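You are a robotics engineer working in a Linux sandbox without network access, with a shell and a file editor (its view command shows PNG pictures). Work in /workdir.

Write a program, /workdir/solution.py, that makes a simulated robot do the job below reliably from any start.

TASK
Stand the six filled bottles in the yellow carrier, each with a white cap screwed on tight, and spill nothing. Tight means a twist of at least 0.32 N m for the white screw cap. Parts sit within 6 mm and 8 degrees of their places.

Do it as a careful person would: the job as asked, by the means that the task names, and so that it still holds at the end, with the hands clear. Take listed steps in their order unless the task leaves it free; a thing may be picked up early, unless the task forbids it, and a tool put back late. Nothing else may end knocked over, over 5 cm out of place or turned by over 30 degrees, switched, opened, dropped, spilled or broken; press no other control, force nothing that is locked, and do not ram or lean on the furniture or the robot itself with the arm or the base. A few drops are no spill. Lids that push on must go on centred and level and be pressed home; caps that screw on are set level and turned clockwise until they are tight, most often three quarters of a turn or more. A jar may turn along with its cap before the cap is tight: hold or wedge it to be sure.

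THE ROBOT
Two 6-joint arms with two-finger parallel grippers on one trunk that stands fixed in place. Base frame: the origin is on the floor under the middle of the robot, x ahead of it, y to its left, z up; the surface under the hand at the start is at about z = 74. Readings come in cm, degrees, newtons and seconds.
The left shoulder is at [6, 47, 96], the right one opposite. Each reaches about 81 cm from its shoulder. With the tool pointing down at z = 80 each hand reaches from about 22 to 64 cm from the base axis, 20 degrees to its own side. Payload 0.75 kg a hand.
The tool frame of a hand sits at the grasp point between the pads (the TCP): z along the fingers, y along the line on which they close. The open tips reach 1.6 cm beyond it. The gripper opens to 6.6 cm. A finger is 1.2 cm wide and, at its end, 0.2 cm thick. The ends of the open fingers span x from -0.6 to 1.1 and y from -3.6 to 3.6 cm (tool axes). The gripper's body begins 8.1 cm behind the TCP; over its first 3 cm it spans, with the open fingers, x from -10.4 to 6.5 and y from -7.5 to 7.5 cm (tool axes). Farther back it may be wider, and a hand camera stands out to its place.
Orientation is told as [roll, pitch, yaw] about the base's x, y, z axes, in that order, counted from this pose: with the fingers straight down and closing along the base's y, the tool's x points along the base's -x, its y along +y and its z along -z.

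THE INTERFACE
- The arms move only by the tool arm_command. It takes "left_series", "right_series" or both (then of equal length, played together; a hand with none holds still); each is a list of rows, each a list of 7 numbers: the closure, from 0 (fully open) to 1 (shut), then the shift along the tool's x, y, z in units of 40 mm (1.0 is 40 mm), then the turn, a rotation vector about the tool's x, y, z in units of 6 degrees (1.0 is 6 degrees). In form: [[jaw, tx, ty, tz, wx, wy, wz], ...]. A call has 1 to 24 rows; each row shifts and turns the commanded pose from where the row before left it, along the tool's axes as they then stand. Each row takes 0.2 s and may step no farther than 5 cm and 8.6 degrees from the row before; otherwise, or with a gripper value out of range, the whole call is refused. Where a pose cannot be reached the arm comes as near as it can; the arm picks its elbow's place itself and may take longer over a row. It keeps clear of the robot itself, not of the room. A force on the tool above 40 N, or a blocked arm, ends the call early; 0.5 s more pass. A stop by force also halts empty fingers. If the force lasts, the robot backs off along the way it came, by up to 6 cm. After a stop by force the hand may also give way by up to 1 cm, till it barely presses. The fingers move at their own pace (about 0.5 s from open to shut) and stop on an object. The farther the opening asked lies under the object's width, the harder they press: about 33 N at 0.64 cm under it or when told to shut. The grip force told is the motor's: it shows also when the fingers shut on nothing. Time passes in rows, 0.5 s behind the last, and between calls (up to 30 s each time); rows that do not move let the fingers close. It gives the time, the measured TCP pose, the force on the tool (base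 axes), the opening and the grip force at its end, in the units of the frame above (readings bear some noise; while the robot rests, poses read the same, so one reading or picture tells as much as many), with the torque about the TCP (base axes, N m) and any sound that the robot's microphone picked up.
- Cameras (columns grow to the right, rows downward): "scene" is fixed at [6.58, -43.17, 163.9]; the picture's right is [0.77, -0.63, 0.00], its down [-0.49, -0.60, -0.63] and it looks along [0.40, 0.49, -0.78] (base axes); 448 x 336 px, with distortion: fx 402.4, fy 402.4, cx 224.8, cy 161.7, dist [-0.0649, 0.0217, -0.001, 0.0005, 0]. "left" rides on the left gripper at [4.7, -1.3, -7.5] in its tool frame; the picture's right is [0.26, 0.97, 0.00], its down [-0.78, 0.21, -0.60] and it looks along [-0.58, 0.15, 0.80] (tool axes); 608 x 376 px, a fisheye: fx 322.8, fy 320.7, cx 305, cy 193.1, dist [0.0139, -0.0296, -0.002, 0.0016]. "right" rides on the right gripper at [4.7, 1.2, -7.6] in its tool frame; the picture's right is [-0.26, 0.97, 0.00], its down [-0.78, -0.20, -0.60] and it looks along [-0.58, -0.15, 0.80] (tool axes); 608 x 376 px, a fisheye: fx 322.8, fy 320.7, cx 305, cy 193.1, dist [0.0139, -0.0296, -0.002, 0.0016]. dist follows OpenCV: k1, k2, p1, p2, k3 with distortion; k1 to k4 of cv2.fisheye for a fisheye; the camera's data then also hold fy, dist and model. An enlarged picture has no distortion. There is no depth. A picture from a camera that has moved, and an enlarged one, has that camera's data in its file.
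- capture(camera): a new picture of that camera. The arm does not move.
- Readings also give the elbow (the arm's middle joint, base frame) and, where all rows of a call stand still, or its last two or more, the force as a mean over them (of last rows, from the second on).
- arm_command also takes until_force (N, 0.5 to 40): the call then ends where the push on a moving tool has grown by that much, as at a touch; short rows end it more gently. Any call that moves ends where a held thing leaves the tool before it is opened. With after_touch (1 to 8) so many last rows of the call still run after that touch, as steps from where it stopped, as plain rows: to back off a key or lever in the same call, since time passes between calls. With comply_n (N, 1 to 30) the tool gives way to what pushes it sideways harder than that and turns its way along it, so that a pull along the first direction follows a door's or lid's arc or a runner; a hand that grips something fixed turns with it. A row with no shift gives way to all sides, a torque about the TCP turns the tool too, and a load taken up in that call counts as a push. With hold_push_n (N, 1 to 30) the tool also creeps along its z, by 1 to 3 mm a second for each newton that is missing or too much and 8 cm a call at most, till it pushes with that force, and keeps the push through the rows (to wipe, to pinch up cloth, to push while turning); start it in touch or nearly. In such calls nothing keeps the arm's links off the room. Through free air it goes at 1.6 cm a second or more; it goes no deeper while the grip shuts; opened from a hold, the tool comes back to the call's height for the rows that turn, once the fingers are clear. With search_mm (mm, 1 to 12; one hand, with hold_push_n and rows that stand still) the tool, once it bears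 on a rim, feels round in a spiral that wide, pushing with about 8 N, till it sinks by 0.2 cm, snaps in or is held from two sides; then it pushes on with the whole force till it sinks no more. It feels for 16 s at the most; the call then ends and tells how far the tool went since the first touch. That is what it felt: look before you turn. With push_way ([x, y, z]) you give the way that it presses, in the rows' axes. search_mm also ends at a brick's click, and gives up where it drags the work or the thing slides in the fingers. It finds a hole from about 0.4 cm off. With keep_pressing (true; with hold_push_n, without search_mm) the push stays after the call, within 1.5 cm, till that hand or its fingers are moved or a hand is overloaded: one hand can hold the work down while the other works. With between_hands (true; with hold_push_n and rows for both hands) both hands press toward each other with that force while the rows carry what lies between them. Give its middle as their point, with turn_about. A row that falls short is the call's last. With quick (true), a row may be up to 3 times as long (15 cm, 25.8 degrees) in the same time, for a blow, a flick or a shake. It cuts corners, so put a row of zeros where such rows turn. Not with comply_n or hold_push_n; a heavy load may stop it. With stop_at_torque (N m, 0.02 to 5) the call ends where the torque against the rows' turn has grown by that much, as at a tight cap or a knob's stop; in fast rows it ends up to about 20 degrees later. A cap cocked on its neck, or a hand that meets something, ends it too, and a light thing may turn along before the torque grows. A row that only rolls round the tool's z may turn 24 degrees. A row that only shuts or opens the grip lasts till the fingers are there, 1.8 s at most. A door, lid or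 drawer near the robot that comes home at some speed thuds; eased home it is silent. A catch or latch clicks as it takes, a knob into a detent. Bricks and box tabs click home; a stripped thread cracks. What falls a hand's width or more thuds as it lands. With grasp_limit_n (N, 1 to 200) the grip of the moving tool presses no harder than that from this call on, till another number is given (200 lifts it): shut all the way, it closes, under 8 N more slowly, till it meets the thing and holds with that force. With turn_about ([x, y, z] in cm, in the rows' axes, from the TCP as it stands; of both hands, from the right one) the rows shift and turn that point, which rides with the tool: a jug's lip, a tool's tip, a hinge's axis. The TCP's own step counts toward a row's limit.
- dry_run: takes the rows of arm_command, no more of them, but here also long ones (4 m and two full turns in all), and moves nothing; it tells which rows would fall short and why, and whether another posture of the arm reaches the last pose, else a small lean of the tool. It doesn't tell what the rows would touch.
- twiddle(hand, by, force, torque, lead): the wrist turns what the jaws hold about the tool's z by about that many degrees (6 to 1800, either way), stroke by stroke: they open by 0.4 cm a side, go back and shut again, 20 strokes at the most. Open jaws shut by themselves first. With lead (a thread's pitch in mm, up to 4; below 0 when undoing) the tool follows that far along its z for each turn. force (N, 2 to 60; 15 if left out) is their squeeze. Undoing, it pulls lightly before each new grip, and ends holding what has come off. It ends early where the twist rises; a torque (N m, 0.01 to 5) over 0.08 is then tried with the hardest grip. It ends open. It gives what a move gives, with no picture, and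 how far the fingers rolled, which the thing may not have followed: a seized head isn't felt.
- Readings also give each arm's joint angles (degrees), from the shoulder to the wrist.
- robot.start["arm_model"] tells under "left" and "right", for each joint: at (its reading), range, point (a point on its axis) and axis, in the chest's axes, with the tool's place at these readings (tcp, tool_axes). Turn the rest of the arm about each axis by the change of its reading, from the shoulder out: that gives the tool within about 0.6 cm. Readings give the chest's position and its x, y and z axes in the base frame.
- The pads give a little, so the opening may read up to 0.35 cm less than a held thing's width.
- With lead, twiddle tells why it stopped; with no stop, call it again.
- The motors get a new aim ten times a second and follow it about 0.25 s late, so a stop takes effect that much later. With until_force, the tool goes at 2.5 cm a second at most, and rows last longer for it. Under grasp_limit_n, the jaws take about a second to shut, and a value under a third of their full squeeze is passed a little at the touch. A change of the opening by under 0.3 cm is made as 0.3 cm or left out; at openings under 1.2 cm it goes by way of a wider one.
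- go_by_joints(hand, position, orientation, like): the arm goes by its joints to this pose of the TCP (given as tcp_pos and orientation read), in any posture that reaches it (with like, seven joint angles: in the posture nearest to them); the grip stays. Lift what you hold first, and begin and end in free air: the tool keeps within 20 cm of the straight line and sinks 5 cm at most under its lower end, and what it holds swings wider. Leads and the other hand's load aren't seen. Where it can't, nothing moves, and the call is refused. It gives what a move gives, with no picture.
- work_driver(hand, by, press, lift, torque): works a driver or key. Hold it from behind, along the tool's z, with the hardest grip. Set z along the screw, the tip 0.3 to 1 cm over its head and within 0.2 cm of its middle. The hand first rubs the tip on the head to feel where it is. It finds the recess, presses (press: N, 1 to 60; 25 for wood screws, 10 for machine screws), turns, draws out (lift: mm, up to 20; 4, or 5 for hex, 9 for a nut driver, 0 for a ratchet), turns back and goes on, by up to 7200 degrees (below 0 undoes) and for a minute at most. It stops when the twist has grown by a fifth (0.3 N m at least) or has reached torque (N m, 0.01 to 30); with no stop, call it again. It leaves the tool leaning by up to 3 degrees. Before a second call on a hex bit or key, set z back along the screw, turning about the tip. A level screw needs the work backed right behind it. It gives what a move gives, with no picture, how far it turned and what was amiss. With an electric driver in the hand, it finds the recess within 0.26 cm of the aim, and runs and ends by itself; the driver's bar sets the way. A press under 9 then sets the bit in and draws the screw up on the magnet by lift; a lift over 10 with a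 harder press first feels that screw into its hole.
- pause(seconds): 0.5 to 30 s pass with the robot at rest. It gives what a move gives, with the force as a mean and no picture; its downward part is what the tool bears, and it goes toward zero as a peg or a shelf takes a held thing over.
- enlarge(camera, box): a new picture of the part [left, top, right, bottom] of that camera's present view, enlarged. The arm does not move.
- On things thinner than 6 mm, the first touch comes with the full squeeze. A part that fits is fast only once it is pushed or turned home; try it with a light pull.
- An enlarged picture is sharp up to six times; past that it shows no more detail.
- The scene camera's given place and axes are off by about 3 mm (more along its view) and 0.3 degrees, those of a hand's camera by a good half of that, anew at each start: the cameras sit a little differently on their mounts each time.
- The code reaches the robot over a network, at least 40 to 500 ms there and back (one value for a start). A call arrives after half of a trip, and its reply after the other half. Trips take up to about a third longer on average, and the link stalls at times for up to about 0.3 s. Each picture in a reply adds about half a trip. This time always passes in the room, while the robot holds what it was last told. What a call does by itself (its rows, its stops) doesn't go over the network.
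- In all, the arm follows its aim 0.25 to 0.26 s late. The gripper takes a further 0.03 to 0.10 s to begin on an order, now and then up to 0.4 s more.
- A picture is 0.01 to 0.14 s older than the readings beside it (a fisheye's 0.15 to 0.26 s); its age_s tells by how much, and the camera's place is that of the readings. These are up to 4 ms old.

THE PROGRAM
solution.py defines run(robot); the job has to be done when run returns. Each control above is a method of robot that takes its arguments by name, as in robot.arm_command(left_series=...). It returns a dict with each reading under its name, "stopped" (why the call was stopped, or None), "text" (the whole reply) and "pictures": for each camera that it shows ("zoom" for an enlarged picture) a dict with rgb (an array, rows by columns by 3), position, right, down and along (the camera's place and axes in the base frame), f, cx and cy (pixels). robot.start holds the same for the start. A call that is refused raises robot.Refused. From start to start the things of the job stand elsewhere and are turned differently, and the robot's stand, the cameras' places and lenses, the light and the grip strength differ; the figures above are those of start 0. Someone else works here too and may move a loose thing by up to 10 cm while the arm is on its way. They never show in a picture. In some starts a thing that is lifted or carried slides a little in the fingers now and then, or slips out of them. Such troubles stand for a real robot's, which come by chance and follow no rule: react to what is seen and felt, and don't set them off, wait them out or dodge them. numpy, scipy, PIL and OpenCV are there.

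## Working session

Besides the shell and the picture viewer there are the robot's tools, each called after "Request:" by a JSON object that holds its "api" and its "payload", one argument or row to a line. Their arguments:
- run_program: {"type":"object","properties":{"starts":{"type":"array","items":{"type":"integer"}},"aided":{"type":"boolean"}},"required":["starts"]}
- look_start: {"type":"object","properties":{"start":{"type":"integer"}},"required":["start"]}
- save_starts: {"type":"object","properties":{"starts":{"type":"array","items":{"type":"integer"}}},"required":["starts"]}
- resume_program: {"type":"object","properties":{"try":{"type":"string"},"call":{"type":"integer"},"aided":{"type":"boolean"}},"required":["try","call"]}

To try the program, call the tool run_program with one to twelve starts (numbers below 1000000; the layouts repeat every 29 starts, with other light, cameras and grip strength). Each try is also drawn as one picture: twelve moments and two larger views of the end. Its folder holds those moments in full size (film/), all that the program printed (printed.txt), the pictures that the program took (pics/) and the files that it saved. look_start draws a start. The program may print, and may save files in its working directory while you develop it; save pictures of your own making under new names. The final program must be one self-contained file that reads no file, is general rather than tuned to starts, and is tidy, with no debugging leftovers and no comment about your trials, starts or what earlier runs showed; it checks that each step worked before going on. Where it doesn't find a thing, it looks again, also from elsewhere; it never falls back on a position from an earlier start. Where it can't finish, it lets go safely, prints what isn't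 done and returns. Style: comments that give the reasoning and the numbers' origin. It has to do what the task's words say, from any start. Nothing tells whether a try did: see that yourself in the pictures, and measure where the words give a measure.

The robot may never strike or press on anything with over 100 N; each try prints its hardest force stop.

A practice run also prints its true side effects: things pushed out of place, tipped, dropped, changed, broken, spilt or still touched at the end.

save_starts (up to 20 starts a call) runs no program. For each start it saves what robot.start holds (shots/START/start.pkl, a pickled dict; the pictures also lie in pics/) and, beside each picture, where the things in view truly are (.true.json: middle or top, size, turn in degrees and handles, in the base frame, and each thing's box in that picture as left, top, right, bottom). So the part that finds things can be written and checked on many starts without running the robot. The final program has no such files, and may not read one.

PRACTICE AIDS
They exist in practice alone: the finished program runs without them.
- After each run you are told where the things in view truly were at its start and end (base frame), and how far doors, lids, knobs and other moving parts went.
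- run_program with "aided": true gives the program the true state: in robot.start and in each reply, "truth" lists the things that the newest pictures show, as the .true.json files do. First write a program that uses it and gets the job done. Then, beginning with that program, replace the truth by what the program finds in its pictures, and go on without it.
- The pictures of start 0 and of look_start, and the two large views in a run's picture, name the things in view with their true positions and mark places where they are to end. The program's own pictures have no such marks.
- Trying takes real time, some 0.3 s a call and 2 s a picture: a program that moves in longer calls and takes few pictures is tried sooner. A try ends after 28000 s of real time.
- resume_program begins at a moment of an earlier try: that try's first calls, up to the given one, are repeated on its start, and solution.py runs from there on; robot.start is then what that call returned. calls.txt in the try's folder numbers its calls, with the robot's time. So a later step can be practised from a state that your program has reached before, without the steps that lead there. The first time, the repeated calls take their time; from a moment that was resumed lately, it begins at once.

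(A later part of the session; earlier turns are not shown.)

```bash
cd /workdir; cat dev/src/c_vision.py dev/src/d_find.py
```

```text
# ------------------------------------------------------------------------------------ seeing

RING = turn(2, np.arange(0, 360, 4.0))[:, :, 0]


class View:
    """A hand camera's picture. Its pose follows the arm's calibration as that is refined."""

    def __init__(self, arm, picture):
        self.arm, self.picture = arm, picture
        eye, eye_axes = camera_pose(picture)
        axes = eye_axes @ arm.eye_axes.T
        self.joints = arm.solve(eye - axes @ arm.eye, axes, true=False)
        self.update()

        rgb = cv2.GaussianBlur(picture['rgb'].astype(np.float32), (0, 0), 0.8)
        top, bottom = rgb.max(2), rgb.min(2)
        grey = rgb[(top - bottom < 0.3 * top) & (top > 40) & (top < 235)]
        # Most of the room is grey, which gives the colour cast and the exposure: grey becomes 1.
        r, g, b = cv2.split(rgb / (grey.mean(0) if len(grey) else np.float32(128)))
        blue = (b - r > 0.15 * (b + r) + 0.03) & (g - r > 0.3 * (b - r))
        green = (g - r > 0.1 * (g + r) + 0.02) & (g > b)     # a bottle with the carrier behind it
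        self.layers = {
            'blue': b - r,
            'not blue': r - b,
            'yellow': (r + g) / 2 - b,
            'white': np.minimum(r, b),
            'white nearby': cv2.dilate(np.minimum(r, b), np.ones((5, 5), np.uint8)),
            'dark': -g,
            'is blue': (blue | green).astype(np.float32),
            'is yellow': ((b < 0.42 * r) & (g > 0.6 * r) & (g < 0.98 * r) & (r > 0.25)).astype(np.float32),
        }
        self.hidden = np.zeros(r.shape, np.uint8)

    def hide_hands(self, other):
        """Leave out what the fingers, a cap between them and the other arm cover."""
        arm = self.arm
        parts = [np.vstack(pair) for side in (-1, 1) for finger in [finger_points(arm.gap, side)]
                 for pair in zip(finger[:-1], finger[1:])]
        if arm.holding:
            parts.append(np.vstack([1.7 * RING + z * Z for z in (0.3, 2.0)]))
        for part in parts:
            pixels = self.pixels((part - arm.eye) @ arm.eye_axes).astype(np.int32)
            cv2.fillConvexPoly(self.hidden, cv2.convexHull(pixels), 1)
        self.hidden = cv2.dilate(self.hidden, np.ones((9, 9), np.uint8))
        points, radii = body(other, other.joints, other.gap)
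        sizes = self.picture['f'] * np.maximum(radii, 1.7) / length(points - self.eye)
        for pixel, size in zip(self.project(points).astype(int), sizes.astype(int)):
            cv2.circle(self.hidden, pixel.tolist(), int(size), 1, -1)

    def update(self):
        self.eye, self.axes = self.arm.camera(self.joints)

    def pixels(self, points):
        """Pixels of points in the camera's frame, by OpenCV's fisheye model."""
        picture = self.picture
        off_axis = np.maximum(length(points[..., :2]), 1e-9)
        angle = np.minimum(np.arctan2(off_axis, points[..., 2]), 1.5)
        radius = angle * np.polyval(list(picture['dist'][::-1]) + [1], angle ** 2)
        return (points[..., :2] * (radius / off_axis)[..., None] * [picture['f'], picture['fy']]
                + [picture['cx'], picture['cy']])

    def project(self, points):
        return self.pixels((points - self.eye) @ self.axes)

    def sample(self, layer, pixels):
        """A layer's values; NaN outside the picture and behind the fingers."""
        where = [pixels[..., 1], pixels[..., 0]]
        values = map_coordinates(self.layers[layer], where, order=1, cval=np.nan)
        return np.where(map_coordinates(self.hidden, where, order=0, cval=1), np.nan, values)


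def mean_seen(values, axis=-1):
    """The mean of the values that are not NaN, and the share of those."""
    seen = np.isfinite(values)
    return np.where(seen, values, 0).sum(axis) / np.maximum(seen.sum(axis), 1), seen.mean(axis)


class Box:
    """An upright box with its origin in the middle of its underside."""

    def __init__(self, size, layer, contrast, corner):
        self.corners = grid([-0.5, 0.5], [-0.5, 0.5], [0, 1]) * size
        self.layer, self.contrast, self.corner = layer, contrast, corner

    def outline(self, eye):
        """Points on the outline seen from eye, and outward normals (all in the box's frame)."""
        middle = self.corners.mean(0)
        rays = self.corners - eye
        along = unit(middle - eye)
        across = unit(np.cross(along, X + 0.3 * Y))
        flat = np.c_[rays @ across, rays @ np.cross(along, across)] / (rays @ along)[:, None]
        hull = self.corners[cv2.convexHull(flat.astype(np.float32), returnPoints=False)[:, 0]]
        points, normals = [], []
        for a, b in zip(hull, np.roll(hull, -1, 0)):
            normal = unit(np.cross(b - a, a - eye))
            for distance in np.arange(self.corner, length(b - a) - self.corner, 0.5):
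                points.append(a + distance * unit(b - a))
                normals.append(normal * np.sign(normal @ (a - middle)))
        return np.array(points), np.array(normals)


class Round:
    """A body of revolution about z, given by its (radius, height) profile from the bottom up."""

    def __init__(self, profile, layer, contrast):
        self.profile, self.layer, self.contrast = profile, layer, contrast
        step = np.diff(profile, axis=0)
        slope = np.degrees(np.arctan2(-step[:, 0], step[:, 1]))   # of the normal, above the level
        rings = []
        for i, (a, b) in enumerate(zip(profile[:-1], profile[1:])):
            rings += [(*point, slope[i]) for point in between(a, b, int(length(b - a) / 0.25) + 1)]
            if i + 1 < len(slope):                                # a fan of normals at each corner
                rings += [(*b, s) for s in np.arange(slope[i] + 4, slope[i + 1], 4)]
        rings = np.array([ring for ring in rings if abs(ring[2]) < 89])
        spin = turn(2, np.arange(0, 360, 4.0))
        tilt = np.radians(rings[:, 2])
        self.points = inverse(spin @ np.array([rings[:, 0], 0 * tilt, rings[:, 1]])).reshape(-1, 3)
        self.normals = inverse(spin @ np.array([np.cos(tilt), 0 * tilt, np.sin(tilt)])).reshape(-1, 3)

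    def outline(self, eye):
        """The points where rays from eye graze the body and meet no other part of it."""
        grazing = np.abs((unit(self.points - eye) * self.normals).sum(1)) < 0.04
        points, normals = self.points[grazing], self.normals[grazing]
        rays = points - eye
        share = (self.profile[:, 1] - eye[2]) / np.where(np.abs(rays[:, 2:]) < 1e-6, 1e-6, rays[:, 2:])
        passes = length(eye[:2] + share[..., None] * rays[:, None, :2]) - self.profile[:, 0]
        free = passes.min(1) > -0.03
        return points[free], normals[free]


class Bore:
    """The hole in an open neck, with the origin at the mouth. Through it the blue wall is not seen."""
    layer, contrast = 'not blue', 0.1
    radius, depth = 1.05, 2.4

    def outline(self, eye):
        """The part of either end's rim that shows through the other end."""
        normals, heights = np.vstack([RING, RING]), np.repeat([0, -self.depth], len(RING))
        points = self.radius * normals + heights[:, None] * Z
        crossing = eye + (points - eye) * ((heights[::-1] - eye[2]) / (heights - eye[2]))[:, None]
        shows = length(crossing[:, :2]) < self.radius
        return points[shows], normals[shows]


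def bottle_profile():
    """The bottle's outline as measured in side views, with the origin at its mouth."""
    height, radius = np.array([(0, 2.3), (0.3, 2.9), (1.1, 3.24), (8.5, 3.24), (10.5, 3.1), (12, 2.8),
                               (13.6, 2.6), (15.2, 2.8), (17.7, 3.2), (19.2, 2.95), (20.3, 2.3),
                               (21.3, 1.35)]).T
    heights = np.linspace(0, height[-1], 72)
    body = np.c_[PchipInterpolator(height, radius)(heights), heights]
    neck = [(1.33, 21.78), (1.6, 21.8), (1.6, 21.96), (1.35, 21.98), (1.35, 23.2), (1.28, BOTTLE_HEIGHT),
            (0, BOTTLE_HEIGHT)]
    return np.vstack([(0, 0), body, neck]) - [0, BOTTLE_HEIGHT]


def cap_profile(low, high):
    return np.array([(0, low), (CAP_RADIUS, low), (CAP_RADIUS, high), (0, high)])


# Each shape names the layer in which it stands out, and the least step there that is its edge.
CARRIER = Box(CARRIER_SIZE, 'yellow', 0.08, corner=0.5)
BOARD = Box(BOARD_SIZE, 'dark', 0.08, corner=2.5)
BOTTLE = Round(bottle_profile(), 'blue', 0.06)
CAPPED_BOTTLE = Round(bottle_profile()[:-4], 'blue', 0.06)
BORE = Bore()
# A cap's side may be lit or in shade, so only its top is used; the origin is the top's middle.
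CAP = Round(cap_profile(-0.04, 0), 'white', 0.1)
SCREWED_CAP = Round(cap_profile(CAP_RISE - 0.04, CAP_RISE), 'white', 0.1)   # from the mouth
SHADED_CAP = Round(cap_profile(-0.04, 0), 'dark', 0.06)
WHOLE_CAP = Round(cap_profile(-CAP_HEIGHT, 0), 'white', 0.06)


def upright(position):
    return np.r_[position, 0, 0, 0]


def placed(pose, points):
    """Points of a thing in the base frame; a pose is a position and a rotation vector."""
    return pose[:3] + points @ rotation(pose[3:]).T


def outline_in(view, shape, pose):
    """A thing's outline in a picture: its points about 3 pixels apart, their pixels and normals."""
    points, normals = shape.outline((view.eye - pose[:3]) @ rotation(pose[3:]))
    pixels = view.project(placed(pose, points))
    keep = np.unique((pixels // 3).astype(int) @ [1, 10000], return_index=True)[1]
    outward = unit(view.project(placed(pose, points[keep] + 0.01 * normals[keep])) - pixels[keep])
    return points[keep], pixels[keep], outward


class Edges:
    """The edges that a picture shows within reach pixels of a thing's expected outline."""

    def __init__(self, view, shape, pose, reach):
        self.view, self.pose = view, pose
        points, pixels, outward = outline_in(view, shape, pose)
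        offsets = np.arange(-reach - 1.5, reach + 1.6, 0.5)
        profile = view.sample(shape.layer, pixels[:, None] + outward[:, None] * offsets[:, None])
        self.visible = np.isfinite(profile[:, len(offsets) // 2]).sum()
        steps, offsets = np.nan_to_num(profile[:, :-4] - profile[:, 4:]), offsets[2:-2]
        best = 1 + (steps * (1 - 0.3 * (offsets / reach) ** 2))[:, 1:-1].argmax(1)
        before, peak, after = (steps[np.arange(len(best)), best + i] for i in (-1, 0, 1))
        found = (peak > shape.contrast) & (peak > np.maximum(before, after)) & (before * after != 0)
        offset = offsets[best] + 0.25 * (before - after) / np.minimum(before - 2 * peak + after, -1e-6)
        self.points, self.outward = points[found], outward[found]
        self.pixels = (pixels + outward * offset[:, None])[found]

    def misses(self):
        return ((self.view.project(placed(self.pose, self.points)) - self.pixels) * self.outward).sum(1)

    def support(self):
        """The share of the visible outline that has an edge within a pixel or half a millimetre."""
        pixel_size = length(self.pose[:3] - self.view.eye) / self.view.picture['f']
        return (np.abs(self.misses()) < max(1.0, 0.07 / pixel_size)).sum() / max(self.visible, 25)


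def adjust(unknowns, misses, scale):
    """Gauss-Newton steps, in place, that heed misses the less the farther they lie beyond scale.

    unknowns lists (values, expected values, spreads); a spread of 0 keeps that value as it is.
    """
    free = [(values, i, expected[i], spread[i]) for values, expected, spread in unknowns
            for i in np.flatnonzero(spread)]
    now, slopes = misses(), []
    for values, i, _, _ in free:
        values[i] += 1e-3
        slopes.append((misses() - now) / 1e-3)
        values[i] -= 1e-3
    slopes = np.array(slopes)
    firmness = np.array([spread ** -2.0 for _, _, _, spread in free])
    strayed = np.array([values[i] - expected for values, i, expected, _ in free])
    step = np.zeros(len(free))
    for _ in range(8):
        weighted = slopes / (1 + ((now + step @ slopes) / scale) ** 2) / max(scale, 1.0) ** 2
        step = np.linalg.solve(weighted @ slopes.T + np.diag(firmness), -weighted @ now - firmness * strayed)
    for (values, i, _, _), change in zip(free, step):
        values[i] += change


def fit(views, shapes, expected, spread, reaches=(8, 5, 3, 2.5)):
    """The pose at which a thing's outlines lie on the pictures' edges, and each view's support."""
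    pose = np.array(expected, float)
    for reach in reaches:
        edges = [Edges(view, shape, pose, reach) for view in views for shape in shapes]
        adjust([(pose, expected, np.array(spread))], lambda: np.concatenate([e.misses() for e in edges]),
               max(0.5, reach / 4))
    return pose, np.array([e.support() for e in edges]).reshape(len(views), -1).mean(1)


def best_fit(views, shapes, guesses, spread, reaches=(8, 5, 3, 2.5)):
    """The best of the fits from several guesses; the first stands unless another is clearly better."""
    fits = [fit(views, shapes, guess, spread, reaches) for guess in guesses]
    return max(fits, key=lambda found: found[1].mean() + 0.08 * (found is fits[0]))


def peaks(places, scores, least, apart, most=None):
    """The best-scoring places, no two of them nearer than apart."""
    found = []
    for place in np.array(places)[np.argsort(-np.array(scores))][:np.sum(np.greater(scores, least))]:
        if len(found) == most:
            break
        if all(length(place[:2] - other[:2]) > apart for other in found):
            found.append(place)
    return found


def search(views, shape, layer, poses, depth, most=1):
    """Of many level poses, those where layer most often steps down across the outline (2 depth wide)."""
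    scores = np.zeros(len(poses))
    for view, yaw in product(views, np.unique(poses[:, 5])):
        chosen, axes = poses[:, 5] == yaw, turn(2, yaw)
        points, normals = shape.outline((view.eye - poses[:, :3].mean(0)) @ axes)
        every = slice(None, None, len(points) // 50 + 1)
        inside, outside = (view.sample(layer, view.project(
            poses[chosen, None, :3] + (points + side * depth * normals)[every] @ axes.T)) for side in (-1, 1))
        scores[chosen] += np.clip(np.nan_to_num(inside - outside), -0.15, 0.15).mean(1)
    return peaks(poses, scores, -np.inf, 2.0, most)


def poses_around(pose, reach, step, yaws=(0,)):
    shifts = np.arange(-reach, reach + step / 2, step)
    return pose + grid(shifts, shifts, [0], [0], [0], yaws)


def spot_carrier(views):
    """Roughly where the carrier is: the place whose surroundings are yellow in most pictures."""
    places = grid(np.arange(25, 71, 1.5), np.arange(-40, 41, 1.5), [BOARD_TOP])
    inside = grid([-5, 0, 5], [-8, -4, 0, 4, 8], [3, 7])
    score = sum(np.nan_to_num(view.sample('is yellow', view.project(places[:, None] + inside))).mean(1)
                for view in views)
    if score.max() < 0.4:
        return None
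    return np.r_[places[score > 0.9 * score.max()].mean(0), 0, 0, 0]


def carrier_shift(view, carrier):
    """By how many pixels the carrier stands off its expected place in a picture."""
    shape = np.zeros(view.hidden.shape, np.uint8)
    cv2.fillConvexPoly(shape, cv2.convexHull(outline_in(view, CARRIER, carrier)[1].astype(np.int32)), 1)
    pattern = 2.0 * shape - cv2.dilate(shape, np.ones((15, 15), np.uint8))
    reach = 90                              # 16 degrees: twice the readings' worst error
    match = cv2.matchTemplate(np.pad(view.layers['is yellow'], reach), pattern.astype(np.float32), cv2.TM_CCORR)
    return np.array(cv2.minMaxLoc(match)[3]) - reach


def calibrate(arms, views, carrier):
    """Fit both arms' errors, the carrier's pose and the board's to all pictures at once."""
    def renewed(misses):
        for view in views:
            view.update()
        return np.concatenate([miss() for miss in misses])

    def refine(things, reaches):
        for reach in reaches:
            edges = [Edges(view, shape, pose, reach) for view in views for shape, pose in things]
            adjust(errors + [(pose, pose.copy(), level) for _, pose in things],
                   lambda: renewed([e.misses for e in edges]), max(0.4, reach / 5))
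            renewed([list])
        return np.array([e.support() for e in edges]).reshape(len(views), -1)

    errors = [(arm.calibration, np.zeros(15), CALIBRATION_SPREAD) for arm in arms]
    level = np.array([10.0, 10, 0, 0, 0, 10])
    middle = CARRIER_SIZE * Z / 2
    for scale in (25, 10, 5):
        seen = [view.project(carrier[:3] + middle) + carrier_shift(view, carrier) for view in views]
        adjust(errors + [(carrier, carrier.copy(), level)], lambda: renewed(
            [lambda: np.ravel([v.project(carrier[:3] + middle) - s for v, s in zip(views, seen)])]), scale)
        renewed([list])
        carrier = search(views, CARRIER, 'is yellow', poses_around(
            carrier * [1, 1, 1, 1, 1, 0], 2, 1, np.arange(-90, 90, 7.5)), 1.0)[0]
    refine([(CARRIER, carrier)], (16, 11, 7, 4))
    boards = search(views[::2], BOARD, 'dark', poses_around(
        upright([*carrier[:2], TABLE]), 18, 1.5, np.arange(-21, 22, 3)), 1.2, most=8)
    board = best_fit(views, [BOARD], boards, level, (12, 7, 4, 2.5))[0]
    support = refine([(CARRIER, carrier), (BOARD, board)], (3, 2.5))
    return carrier, board, support[:, 0]


def box_distance(points, pose, size):
    """Signed distance to a level box that stands at pose; on the plan only, for 2-D points."""
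    n = points.shape[-1]
    beyond = np.abs((points - (pose[:3] + size * Z / 2)[:n]) @ turn(2, pose[5])[:n, :n]) - size[:n] / 2
    return length(np.maximum(beyond, 0)) + np.minimum(beyond.max(-1), 0)


def ground(places, board):
    """The height of the board or the table under these places."""
    return np.where(box_distance(places[..., :2], board, BOARD_SIZE) < 0, BOARD_TOP, TABLE)


def off_board(place, board):
    """The level direction that leads away from the board's nearest edge."""
    probes = place[:2] + 0.1 * RING[:, :2]
    return RING[box_distance(probes, board, BOARD_SIZE).argmax()]


def leans(top):
    return np.isclose(top[2], CAP_LEVELS[2])


def blueness(views, mouths):
    """Which share of a bottle at each of these places is blue, and how many pictures' worth saw it."""
    heights = np.arange(2, 20.1, 2.25) - BOTTLE_HEIGHT
    blue = seen = 0
    for view in views:
        across = unit(np.cross(Z, mouths - view.eye))[:, None, None] * np.array([-2.0, 0, 2])[:, None]
        pixels = view.project(mouths[:, None, None] + heights[:, None, None] * Z + across)
        visible = view.sample('is yellow', pixels) < 0.5     # what the carrier hides tells nothing
        blue += np.where(visible, view.sample('is blue', pixels), 0).mean((1, 2))
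        seen += visible.mean((1, 2))
    return blue / np.maximum(seen, 1e-6), seen


def whiteness(views, tops):
    """How surely there is a white disc or ring at each of these places: up to 0.25 if many pictures agree."""
    ring = turn(2, np.arange(0, 360, 45))[:, :, 0]
    contrasts = []
    for view in views:
        rim = view.project(tops[:, None] + 1.3 * ring)
        inside = view.sample('white nearby', rim).min(1)
        outside = np.sort(view.sample('white', view.project(tops[:, None] + 2.3 * ring)))[:, 5]
        covered = (view.sample('is blue', rim) + view.sample('is yellow', rim)).max(1) > 0.5
        contrasts.append(np.where(covered, np.nan, (inside - outside) / (inside + outside + 1e-6)))
    contrast, share = mean_seen(np.clip(contrasts, -0.05, 0.25), 0)
    return contrast * share / (share + 1.5 / len(views))


def fit_cap(views, top, board, reaches):
    """A loose cap's top, and each view's support."""
    if leans(top):      # by 20 to 40 degrees, so that it may show its side alone
        expected = np.r_[top, 30 * np.cross(Z, off_board(top, board))]
        pose, support = fit(views, [WHOLE_CAP], expected, [1, 1, 0, 5, 5, 0], reaches)
    else:
        pose, support = fit(views, [CAP], upright(top), [1, 1, 0, 0, 0, 0], reaches)
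    return pose[:3], support


def borne_out(fits, least, apart):
    """The places of those fits that two pictures bear out."""
    scores = [support.mean() if np.sort(support)[-2] > least else 0 for _, support in fits]
    return peaks([pose[:3] for pose, _ in fits], scores, 0, apart)


def find_things(views, carrier, board, bottles, caps):
    """The mouths of the bottles outside the carrier and the tops of the loose caps.

    Where such things were last seen is tried too, besides the places that the pictures suggest.
    Near the board's edge a thing may stand on either level, so each is tried.
    """
    def places(step, height, room):
        plan = grid(np.arange(board[0] - 19, board[0] + 26, step), np.arange(-54, 54, step))
        plan = plan[box_distance(plan, carrier, CARRIER_SIZE) > room]
        return np.c_[plan, ground(plan, board) + height]

    mouths = places(1.0, BOTTLE_HEIGHT, 2.0)
    blue, seen = blueness(views, mouths)
    bottles = bottles + peaks(mouths, blue * np.minimum(seen / 1.5, 1), 0.75, 4.0, most=12)
    tops = places(0.5, CAP_HEIGHT, 1.0)
    tops = tops[(tops[:, 0] < board[0] + 15) | (np.abs(tops[:, 1] - board[1]) > 26)]     # not on the leaflet
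    caps = caps + peaks(tops, whiteness(views, tops), 0.015, 2.8, most=18)
    reaches = 6, 4, 2.5
    bottles = [fit(views, [BOTTLE], upright([*guess[:2], level + BOTTLE_HEIGHT]), [2, 2, 0, 0, 0, 0], reaches)
               for guess, level in product(bottles, (TABLE, BOARD_TOP))]
    caps = [fit_cap(views, np.r_[guess[:2], level], board, reaches) for guess in caps
            for level in CAP_LEVELS[:3 if abs(box_distance(guess[:2], board, BOARD_SIZE)) < 3 else 2]]
    for top, support in caps:       # a patch of table seen through a slot of the carrier looks like a cap
        support *= [box_distance(between(top, view.eye, 40), carrier, CARRIER_SIZE).min() > 0 for view in views]
    return borne_out(bottles, 0.3, 5.8), borne_out(caps, 0.5, 2.8)


def is_upturned(views, top):
    """Whether a cap lies open side up: then its rim is brighter than what lies just inside it."""
    rim, inside = (np.concatenate([view.sample('white', view.project(top + radius * RING)) for view in views])
                   for radius in (1.38, 1.0))
    return not leans(top) and mean_seen(np.sign(rim - inside))[0] > 0


def has_cap(views, mouth):
    """Whether two pictures show a cap's top over this mouth, and few show a bare blue neck."""
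    pose, support = fit(views, [SCREWED_CAP], upright(mouth), [0.4, 0.4, 0.15, 0, 0, 0], (6, 4, 2.5))
    bare = mean_seen(np.concatenate([view.sample('is blue', view.project(pose[:3] + 0.5 * RING)) for view in views]))[0]
    return np.sort(support)[-2] > 0.5 and bare < 0.4


def find_hanging(view, expected):
    """The pose of a bottle that hangs by its top, perhaps askew; as expected if it is not seen well."""
    tilts = sorted(grid([0], [0], [0], [-6, 0, 6], [-6, 0, 6], [0]), key=length)
    pose, support = best_fit([view], [CAPPED_BOTTLE], [expected + tilt for tilt in tilts],
                             [0.2, 0.2, 0.3, 1.5, 1.5, 0], (16, 10, 6, 4, 2.5))
    return pose if support[0] > 0.3 else expected


def find_carrier(views, last):
    """The carrier where it was, or wherever within 11 cm it fits better; and its support."""
    moved = search(views, CARRIER, 'is yellow', poses_around(last, 11, 1, np.arange(-30, 31, 10)), 1.0, most=2)
    pose, support = best_fit(views, [CARRIER], [last] + moved, [1, 1, 0, 0, 0, 3])
    return pose, support.mean()


def find_board(views, last, carrier, last_carrier):
    """The board where it was, or where it is if it has shifted with the carrier on it."""
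    swing = (carrier - last_carrier) * [0, 0, 0, 0, 0, 1]
    along = np.r_[carrier[:3] + turn(2, swing[5]) @ (last - last_carrier)[:3], (last + swing)[3:]]
    return best_fit(views, [BOARD], [last, along], [1, 1, 0, 0, 0, 3], (12, 7, 4, 2.5))[0]


def carrier_is_gone(view, carrier):
    """Whether a picture that takes in most of the carrier's place fails to show it there."""
    if Edges(view, CARRIER, carrier, 2.5).visible < 0.7 * len(outline_in(view, CARRIER, carrier)[0]):
        return False
    return fit([view], [CARRIER], carrier, [0.3, 0.3, 0, 0, 0, 1])[1][0] < 0.17
```

```bash
cd /workdir; cat dev/src/e_plan.py
```

```text
# ---------------------------------------------------------------------------------- planning

CEILING = 102.5         # free of the bottles (99.3) and of the leaflet behind them (100.5)
STAND_OFF = 6.0         # how far back along the tool a hand stops to look before it grips
NECK_GAP, CAP_GAP = 5.0, 4.6
PAD_MIDDLE = 0.6        # beyond the TCP
MARGINS = 1.2, 0.6      # room to keep round a hand: a generous one, and one for tight places
LOW_LIFT = 2.3          # a foot this high passes over loose caps
HIGH_LIFT = 11.2        # and this high it passes 2 cm over the carrier's rim

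Grip = namedtuple('Grip', 'arm thing axes dip')
Carry = namedtuple('Carry', 'arm bottle goal lift dip path')
Capping = namedtuple('Capping', 'capper hold pick')


class World:
    """What stands where. A bottle is given by the middle of its mouth, a cap by that of its top."""

    def __init__(self, carrier, board, loose=(), caps=(), filled=()):
        self.carrier, self.board, self.caps = carrier, board, list(caps)
        self.loose = list(loose)        # the bottles outside the carrier
        self.filled = set(filled)       # the numbers of the cells that hold one

    @property
    def bottles(self):
        return self.loose + list(self.cells()[sorted(self.filled)])

    def moved(self, thing, *place):
        """The world with a thing put at place, or taken out if none is given."""
        def swap(things):
            return [new for old in things for new in (place if old is thing else [old])]
        return World(self.carrier, self.board, swap(self.loose), swap(self.caps), self.filled)

    def cells(self):
        """Where the mouths of the six stowed bottles belong."""
        plan = grid([-0.5, 0.5], [-1, 0, 1], [0]) * CELL_PITCH
        return placed(self.carrier, plan + (CELL_FLOOR + BOTTLE_HEIGHT) * Z)

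    def cell_at(self, mouth):
        """The number of the cell at this place, or None."""
        distances = length((self.cells() - mouth)[:, :2])
        return int(distances.argmin()) if distances.min() < CELL_PITCH / 2 else None

    def free_cells(self):
        """The cells to fill next: the far row first, as a filled near row bars the way to it."""
        free = [cell for number, cell in enumerate(self.cells()) if number not in self.filled]
        return [cell for cell in free if cell[0] > max(other[0] for other in free) - CELL_PITCH / 2]

    def spots(self, step, radius, height):
        """Places on the board where a thing of this radius fits, and how much room it has there."""
        reach = BOARD_SIZE[:2] / 2 - radius - 0.3
        places = placed(self.board, grid(*[np.linspace(-r, r, int(2 * r / step) + 1) for r in reach], [0]))
        places[:, 2] = BOARD_TOP + height
        room = np.min([gap_to(self.bottles, places) - BOTTLE_RADIUS, gap_to(self.caps, places) - CAP_RADIUS,
                       box_distance(places[:, :2], self.carrier, CARRIER_SIZE)], 0) - radius
        return places[room > 0.8], room[room > 0.8]

    def room(self, arm, joints, gap):
        """How far the arm stays from everything at these joints; -inf where they are not usable."""
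        points, radii = body(arm, np.nan_to_num(joints), gap)
        x, y, z = np.moveaxis(points, -1, 0)
        # The leaflet leans back from 3 cm behind the board. Only fingers may come near the ground.
        leaflet = np.maximum(self.board[0] + 18.5 + 0.45 * (z - TABLE) - x, np.abs(y - self.board[1]) - 25)
        board_edge = np.where(z < BOARD_TOP, box_distance(points[..., :2], self.board, BOARD_SIZE), np.inf)
        is_finger = np.arange(len(radii)) < 2 * finger_points(gap, 1)[..., 0].size
        room = np.where(is_finger, board_edge, np.minimum(z - BOARD_TOP, leaflet))
        room = np.minimum(room, np.maximum(x - 18.3, z - 83.3))     # the robot's own platform
        room = np.minimum(room, box_distance(points, self.carrier, CARRIER_SIZE))
        for a, b, c in self.bottles:
            radius = np.clip(c - z - 0.2, CAP_RADIUS, BOTTLE_RADIUS)
            room = np.minimum(room, np.maximum(np.hypot(x - a, y - b) - radius, z - c - CAP_RISE))
        for a, b, c in self.caps:
            room = np.minimum(room, np.maximum(np.hypot(x - a, y - b) - CAP_RADIUS, z - c))
        return np.where(usable(joints), (room - radii).min(-1), -np.inf)


def gap_to(things, places):
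    """The distance on the plan from places to the nearest of things."""
    return np.min([length((places - thing)[..., :2]) for thing in things] + [np.full(places.shape[:-1], 99.0)], 0)


def raised(joints, degrees):
    """The hands work at shoulder height, so this one joint lifts them straight up from anywhere."""
    return joints - np.multiply.outer(degrees, [0, 1, 0, 0, 0, 0])


def lowest(arm, joints):
    points, radii = body(arm, joints, FULL_GAP)
    return (points[..., 2] - radii).min(-1)


def overhead(arm, joints):
    """These joints, raised just enough to be above everything."""
    options = raised(joints, np.arange(0, 60, 2.0))
    return options[np.argmax(lowest(arm, options) > CEILING)]


def way_overhead(arm, goal):
    """The stations from here to goal: up, across above everything, and down."""
    start, end = overhead(arm, arm.joints), overhead(arm, goal)
    for extra in (0, 5, 10, 18, 30):
        if lowest(arm, raised(between(start, end, 24), extra)).min() > CEILING - 0.5:
            break
    return raised(start, extra), raised(end, extra), goal


def room_to_grip(world, arm, position, axes, gap):
    """The least room on the way to each of these grips: down from above, then along the tool.

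    Within 2 cm and 13 degrees of a grip that has gone wrong twice there is none, so another is tried.
    """
    line = arm.solve(position - np.multiply.outer([0, STAND_OFF / 2, STAND_OFF], axes[..., 2]), axes)
    descent = raised(line[-1][None], np.arange(3, 28, 3.0)[:, None])
    failures = sum((length(position - place) < 2) & ((axes * turned).sum((-1, -2)) > 2.95)
                   for place, turned in arm.failed)
    return np.where(failures < 2, world.room(arm, np.concatenate([line, descent]), gap).min(0), -np.inf)


def top_grip(mouth, axes):
    """The TCP for holding a neck or its cap: the pads' middle 0.5 cm under the mouth."""
    return mouth - 0.5 * Z - PAD_MIDDLE * axes[..., 2]


def waist_grip(mouth, axes):
    return mouth + (WAIST_HEIGHT - BOTTLE_HEIGHT) * Z - PAD_MIDDLE * axes[..., 2]


def cap_grip(top, axes):
    """The TCP for taking a loose cap, with the finger tips 0.25 cm off the ground."""
    base = BOARD_TOP if leans(top) else top[2] - CAP_HEIGHT
    height = base + 0.25 - 1.6 * axes[..., 2, 2] - 0.85 * axes[..., 2, 0]
    return (top - 1.1 * axes[..., 2]) * [1, 1, 0] + height[..., None] * Z


def over(places, lift):
    """Where the mouth of a bottle is that is lifted over these places."""
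    return places * [1, 1, 0] + (BOARD_TOP + BOTTLE_HEIGHT + lift) * Z


def route(world, start, goal, lift):
    """A lifted bottle's mouth along a short and roomy way, or None; a high way passes over the carrier."""
    places = np.vstack([start, goal, world.cells(),
                        placed(world.board, grid(np.linspace(-12, 12, 11), np.linspace(-29, 29, 21), [0])),
                        placed(world.carrier, grid([-12, 12], [-CELL_PITCH, 0, CELL_PITCH], [0]))])
    nodes = places[:, :2]
    legs = nodes - nodes[:, None]

    def passes(things, radius):
        nearest = np.full(legs.shape[:2], 99.0)
        for thing in things:
            offset = (thing[:2] - nodes)[:, None]
            share = np.clip((offset * legs).sum(-1) / np.maximum((legs * legs).sum(-1), 1e-9), 0, 1)
            nearest = np.minimum(nearest, length(offset - share[..., None] * legs))
        return nearest - radius - BOTTLE_RADIUS

    room, toll = passes(world.bottles, BOTTLE_RADIUS), 1.0
    if lift == LOW_LIFT:
        walls = box_points(-CARRIER_SIZE[:2] / 2, CARRIER_SIZE[:2] / 2, 2.5)
        room = np.minimum(room, passes(placed(world.carrier, np.c_[walls, 0 * walls[:, 0]]), 0.2))
        toll = 1 + 2 * (passes(world.caps, CAP_RADIUS) < 0.5)   # should it slip, it had better land flat
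    # Neighbours in the carrier leave 0.8 cm. A toll of 5 cm for each corner keeps the way simple.
    wide_enough = room > min(0.4, room[0, 0] - 0.01)
    cost = np.where(wide_enough, 5 + length(legs) * (toll + 3 * np.maximum(2.5 - room, 0) ** 2), 0)
    total, before = dijkstra(cost, indices=0, return_predecessors=True)
    if not np.isfinite(total[1]):
        return None
    way, node = [places[1:2]], 1
    while node:
        way.append(between(places[node], places[before[node]], int(length(legs[node, before[node]]) / 1.2) + 1))
        node = before[node]
    return over(np.vstack(way)[::-1], lift)


def carry_joints(arm, mouth, dip, swing):
    """The joints that hold a bottle's mouth here, the hand swung aside from the arm's direction."""
    axes = tool_axes(bearing(mouth - arm.shoulder) + swing, dip)
    return arm.solve(top_grip(mouth, axes), axes)


def carry_path(arm, mouths, dip, swings, lean):
    """The joints along a bottle's way, for a shoulder that starts at this lean.

    Once the shoulder leans beyond its lifting limit it has to stay there: the hand then brings
    the bottle inward by swinging farther aside.
    """
    path, farther = [], np.copysign(np.arange(0, 130, 0.5), swings[0])
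    for mouth, swing in zip(mouths, swings):
        options = carry_joints(arm, mouth, dip, swing + farther)
        path.append(options[np.argmax((options[:, 1] >= lean) | (lean < LIFTING_LIMIT))])
        lean = path[-1][1] if lean < LIFTING_LIMIT else max(lean, options[0, 1])


def room_at_top(world, arm, mouth, joints):
    """The room for taking a bottle by its top, or leaving it, with the tool as these joints turn it."""
    axes = arm.chain(np.nan_to_num(joints))[1]
    return np.where(usable(joints), room_to_grip(world, arm, top_grip(mouth, axes), axes, NECK_GAP), -np.inf)


def slack(joints):
    """How far the wrist stays short of its reach, scaled so that the margins ask for 43 and 34 degrees
    of elbow. A straighter arm can only lower a bottle by drawing its shoulder back, and is too weak for it."""
    return (joints[..., 2] - 25) / 15


def room_to_carry(world, arm, path, goal):
    return min(world.room(arm, path, 3.0).min(), room_at_top(world, arm, goal, path[-1:])[0])


def plan_carry(world, arms, bottle, goal, lift, margin):
    """How to take a bottle by its top to goal: the joints along the lifted way, or None.

    The tool keeps its dip, so the bottle stays upright, and swings freely about the vertical.
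    """
    others = world.moved(bottle)
    mouths = route(others, bottle, goal, lift)
    if mouths is None:
        return None
    dips, swings = grid(np.arange(30, 61, 5.0), np.arange(-40, 41, 10.0)).T

    def ease(arm, end, over):
        """Room counts most; then a bent elbow and wrist and a shoulder with strength to spare."""
        joints = carry_joints(arm, over, dips, swings)
        room, joints = room_at_top(others, arm, end, joints), np.nan_to_num(joints)
        room = np.minimum(room, slack(joints))
        strain = np.maximum(joints[:, 1] - LIFTING_LIMIT + 2, 0)
        score = np.minimum(room, 2.5) + np.minimum(joints[:, [2, 4]], [50, 35]).sum(1) / 30 - strain / 6
        return np.where(room > margin, score, -np.inf)

    options = []
    for arm in arms:
        firsts, lasts = ease(arm, bottle, mouths[0]), ease(arm, goal, mouths[-1])
        leans = carry_joints(arm, bottle, dips, swings)[:, 1] + 1.5      # as it sags under the load
        for a, b in np.argwhere((dips[:, None] == dips) & np.isfinite(firsts)[:, None]):
            # From far out the swing at the goal is not free, and the way is the last resort.
            last = lasts[b] if leans[a] < LIFTING_LIMIT else -5 if a == b else -np.inf
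            score = firsts[a] + last - abs(dips[a] - 42) / 20 - abs(swings[a] - swings[b]) / 60 - abs(swings[b]) / 200
            if np.isfinite(score):
                options.append((-score, arm, dips[a], np.linspace(swings[a], swings[b], len(mouths)), leans[a]))
    for _, arm, dip, swung, lean in sorted(options, key=lambda option: option[0])[:40]:
        path = carry_path(arm, mouths, dip, swung, lean)
        if min(room_to_carry(others, arm, path, goal), slack(path).min()) > margin:
            return Carry(arm, bottle, goal, lift, dip, path)
    return None


def plan_onward(world, carry, goals):
    """A new way for a bottle that is already in the hand, to the first of goals that it can get to."""
    arm = carry.arm
    position, axes = arm.pose()
    here = position - top_grip(np.zeros(3), axes)
    swing = (bearing(axes[:, 2]) - bearing(here - arm.shoulder) + 180) % 360 - 180
    for goal in goals:
        mouths = route(world, here, goal, carry.lift)
        for last in sorted(range(-40, 41, 10), key=lambda s: abs(s - swing)) if mouths is not None else ():
            path = carry_path(arm, mouths, carry.dip, np.linspace(swing, last, len(mouths)), arm.joints[1])
            if min(room_to_carry(world, arm, path, goal), slack(path[-1])) > 0.2:
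                return carry._replace(goal=goal, path=path)
    return None


def swing_for(world, arm, axes, mouth, goal, lift):
    """These axes, swung aside as little as the shoulder needs to bring mouth (tool frame) over goal."""
    options = turn(2, sorted(np.arange(-40, 41, 2.0), key=abs)) @ axes
    lean = arm.solve(over(goal, lift) - options @ mouth, options)[:, 1]
    able = (lean > arm.joints[1] - 0.6) | (arm.joints[1] < LIFTING_LIMIT)
    room = world.room(arm, arm.solve(goal - options @ mouth, options), NECK_GAP)
    return options[np.argmax(able & (room > 0.3))]


def plan_retreat(world, carry, tried):
    """The way back to where the bottle stood, or else to a roomy place nearby, or into a cell."""
    spots, room = world.spots(2.0, BOTTLE_RADIUS, BOTTLE_HEIGHT)
    ease = 4 * np.minimum(room, 3.5) - length(spots - carry.arm.pose()[0])
    cells = world.free_cells() if carry.lift == HIGH_LIFT else []
    goals = [carry.bottle] + peaks(spots, ease, -np.inf, 3.0, most=40) + cells
    return plan_onward(world, carry, [goal for goal in goals if gap_to(tried, goal) > 3])


def plan_stowing(world, arms, bottle, margin):
    """The way into a free cell, the one hardest to reach first."""
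    for cell in sorted(world.free_cells(), key=lambda c: -min(length(c - arm.shoulder) for arm in arms)):
        carry = plan_carry(world, arms, bottle, cell, HIGH_LIFT, margin)
        if carry:
            return carry
    return None


def plan_hold(world, arm, bottle, margin):
    """A grip on the waist. It dips by only 10 degrees, to stay under the hand that caps."""
    dip = 10.0
    axes = tool_axes(arm.sign * np.arange(-10, 121, 5.0), dip)
    position = waist_grip(bottle, axes)
    room = room_to_grip(world.moved(bottle), arm, position, axes, FULL_GAP)
    joints = np.nan_to_num(arm.solve(position, axes))
    ease = np.minimum(room, 3) + np.minimum(joints[:, [2, 4]], [55, 45]).sum(1) / 30 - np.abs(joints[:, 3:]).max(1) / 100
    best = np.where(room > margin, ease, -np.inf).argmax()
    return Grip(arm, bottle, axes[best], dip) if room[best] > margin else None


def plan_pick(world, arm, cap, margin, dip=90.0):
    """A grip on a loose cap; only an upright one will do for screwing it on."""
    swings = np.arange(0, 360, 15.0) if dip == 90 else np.arange(-60, 61, 10.0)
    axes = tool_axes(bearing(cap - arm.shoulder) + swings, dip)
    room = room_to_grip(world.moved(cap), arm, cap_grip(cap, axes), axes, CAP_GAP)
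    if leans(cap):      # its sides are upright only along the edge
        room[np.abs(axes[..., 1] @ off_board(cap, world.board)) > 0.45] = -np.inf
    ease = np.minimum(room, 3) - np.abs(np.nan_to_num(arm.solve(cap_grip(cap, axes), axes)[:, 5])) / 200
    return Grip(arm, cap, axes[ease.argmax()], dip) if room.max() > margin else None


def plan_picks(world, arms, cap, margin):
    """The grips by which a cap can be taken up at all. A slanted tool reaches farther."""
    picks = [plan_pick(world, arm, cap, margin, dip) for dip, arm in product((70.0, 90.0, 55.0, 45.0), arms)]
    return [pick for pick in picks if pick]


def reaches_over(arm, mouth):
    """Whether the upright tool can work over this mouth: 5 cm short of its limit at that height."""
    return length((mouth - arm.shoulder)[..., :2]) < 50.5


def plan_capping(world, arms, bottle, capped, margin):
    """Who holds this bottle and who caps it, with which cap (if it has none yet), or None."""
    for capper, holder in permutations(arms):
        hold = reaches_over(capper, bottle) and plan_hold(world, holder, bottle, margin)
        if not hold:
            continue
        if capped:
            return Capping(capper, hold, None)
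        # Caps near the carrier go first: stowed bottles will crowd them.
        for cap in sorted(world.caps, key=lambda top: box_distance(top[:2], world.carrier, CARRIER_SIZE)):
            pick = not leans(cap) and plan_pick(world, capper, cap, margin)
            if pick:
                return Capping(capper, hold, pick)
    return None


def plan_rounds(world, arms, bottles, capped, margin):
    """Ways to get one of these bottles capped and stowed, the shortest first.

    Each is the way to a work place (None if the bottle stands on one) and the capping there.
    """
    options = [(0, bottle, bottle) for bottle in bottles]
    for bottle in bottles:
        spots, room = world.moved(bottle).spots(2.0, BOTTLE_RADIUS, BOTTLE_HEIGHT)
        # The holder needs the spot within 76 cm of its shoulder.
        good = (np.any([reaches_over(arm, spots) for arm in arms], 0) & (length(spots - bottle) > 2)
                & np.all([length(spots - arm.shoulder) < 76 for arm in arms], 0))
        cost = length(spots - bottle) + 4 * np.maximum(3.5 - room, 0) + 0.5 * spots[:, 0]
        options += [(cost[(spots == spot).all(1)][0], bottle, spot)
                    for spot in peaks(spots[good], -cost[good], -np.inf, 2.5)]
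    for _, bottle, spot in sorted(options, key=lambda option: option[0]):
        then = world.moved(bottle, spot)
        capping = plan_capping(then, arms, spot, capped, margin)
        carry = None
        if capping and spot is not bottle:
            carry = plan_carry(world, arms, bottle, spot, LOW_LIFT, margin)
        if capping and (carry or spot is bottle) and plan_stowing(then, arms, spot, margin):
            yield carry, capping


def plan_cap_move(world, arms, bottles, capped, margin):
    """Grips to take up and set down a cap that is in the way or that no upright tool can get at."""
    for cap in world.caps:
        without = world.moved(cap)
        picks = plan_picks(world, arms, cap, margin)
        for carry, capping in plan_rounds(without, arms, bottles, True, margin) if picks else ():
            then = without.moved(carry.bottle, carry.goal, carry.bottle) if carry else without
            spots, room = then.spots(2.0, CAP_RADIUS, CAP_HEIGHT)
            ease = np.minimum(room, 4) + np.minimum(gap_to(then.bottles, spots), 15) - length(spots - cap) / 20
            ease[length((spots - capping.capper.shoulder)[:, :2]) > 55] = -np.inf
            for spot in peaks(spots, ease, -np.inf, 3.0, most=12):
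                if not capped and not plan_pick(then, capping.capper, spot, margin + 0.5):
                    continue
                for pick in picks:
                    put = plan_pick(without, pick.arm, spot, margin, pick.dip)
                    if put:
                        return pick, put
    return None


def plan_cap_return(world, arm):
    """Where to set down a cap that is left in the upright hand."""
    spots, room = world.spots(2.0, CAP_RADIUS, CAP_HEIGHT)
    ease = np.minimum(room, 4) + np.minimum(gap_to(world.bottles, spots), 15)
    for spot in peaks(spots, ease, -np.inf, 3.0):
        grip = plan_pick(world, arm, spot, MARGINS[0])
        if grip:
            return grip
    raise Trouble('there is no room to set the cap down')
```

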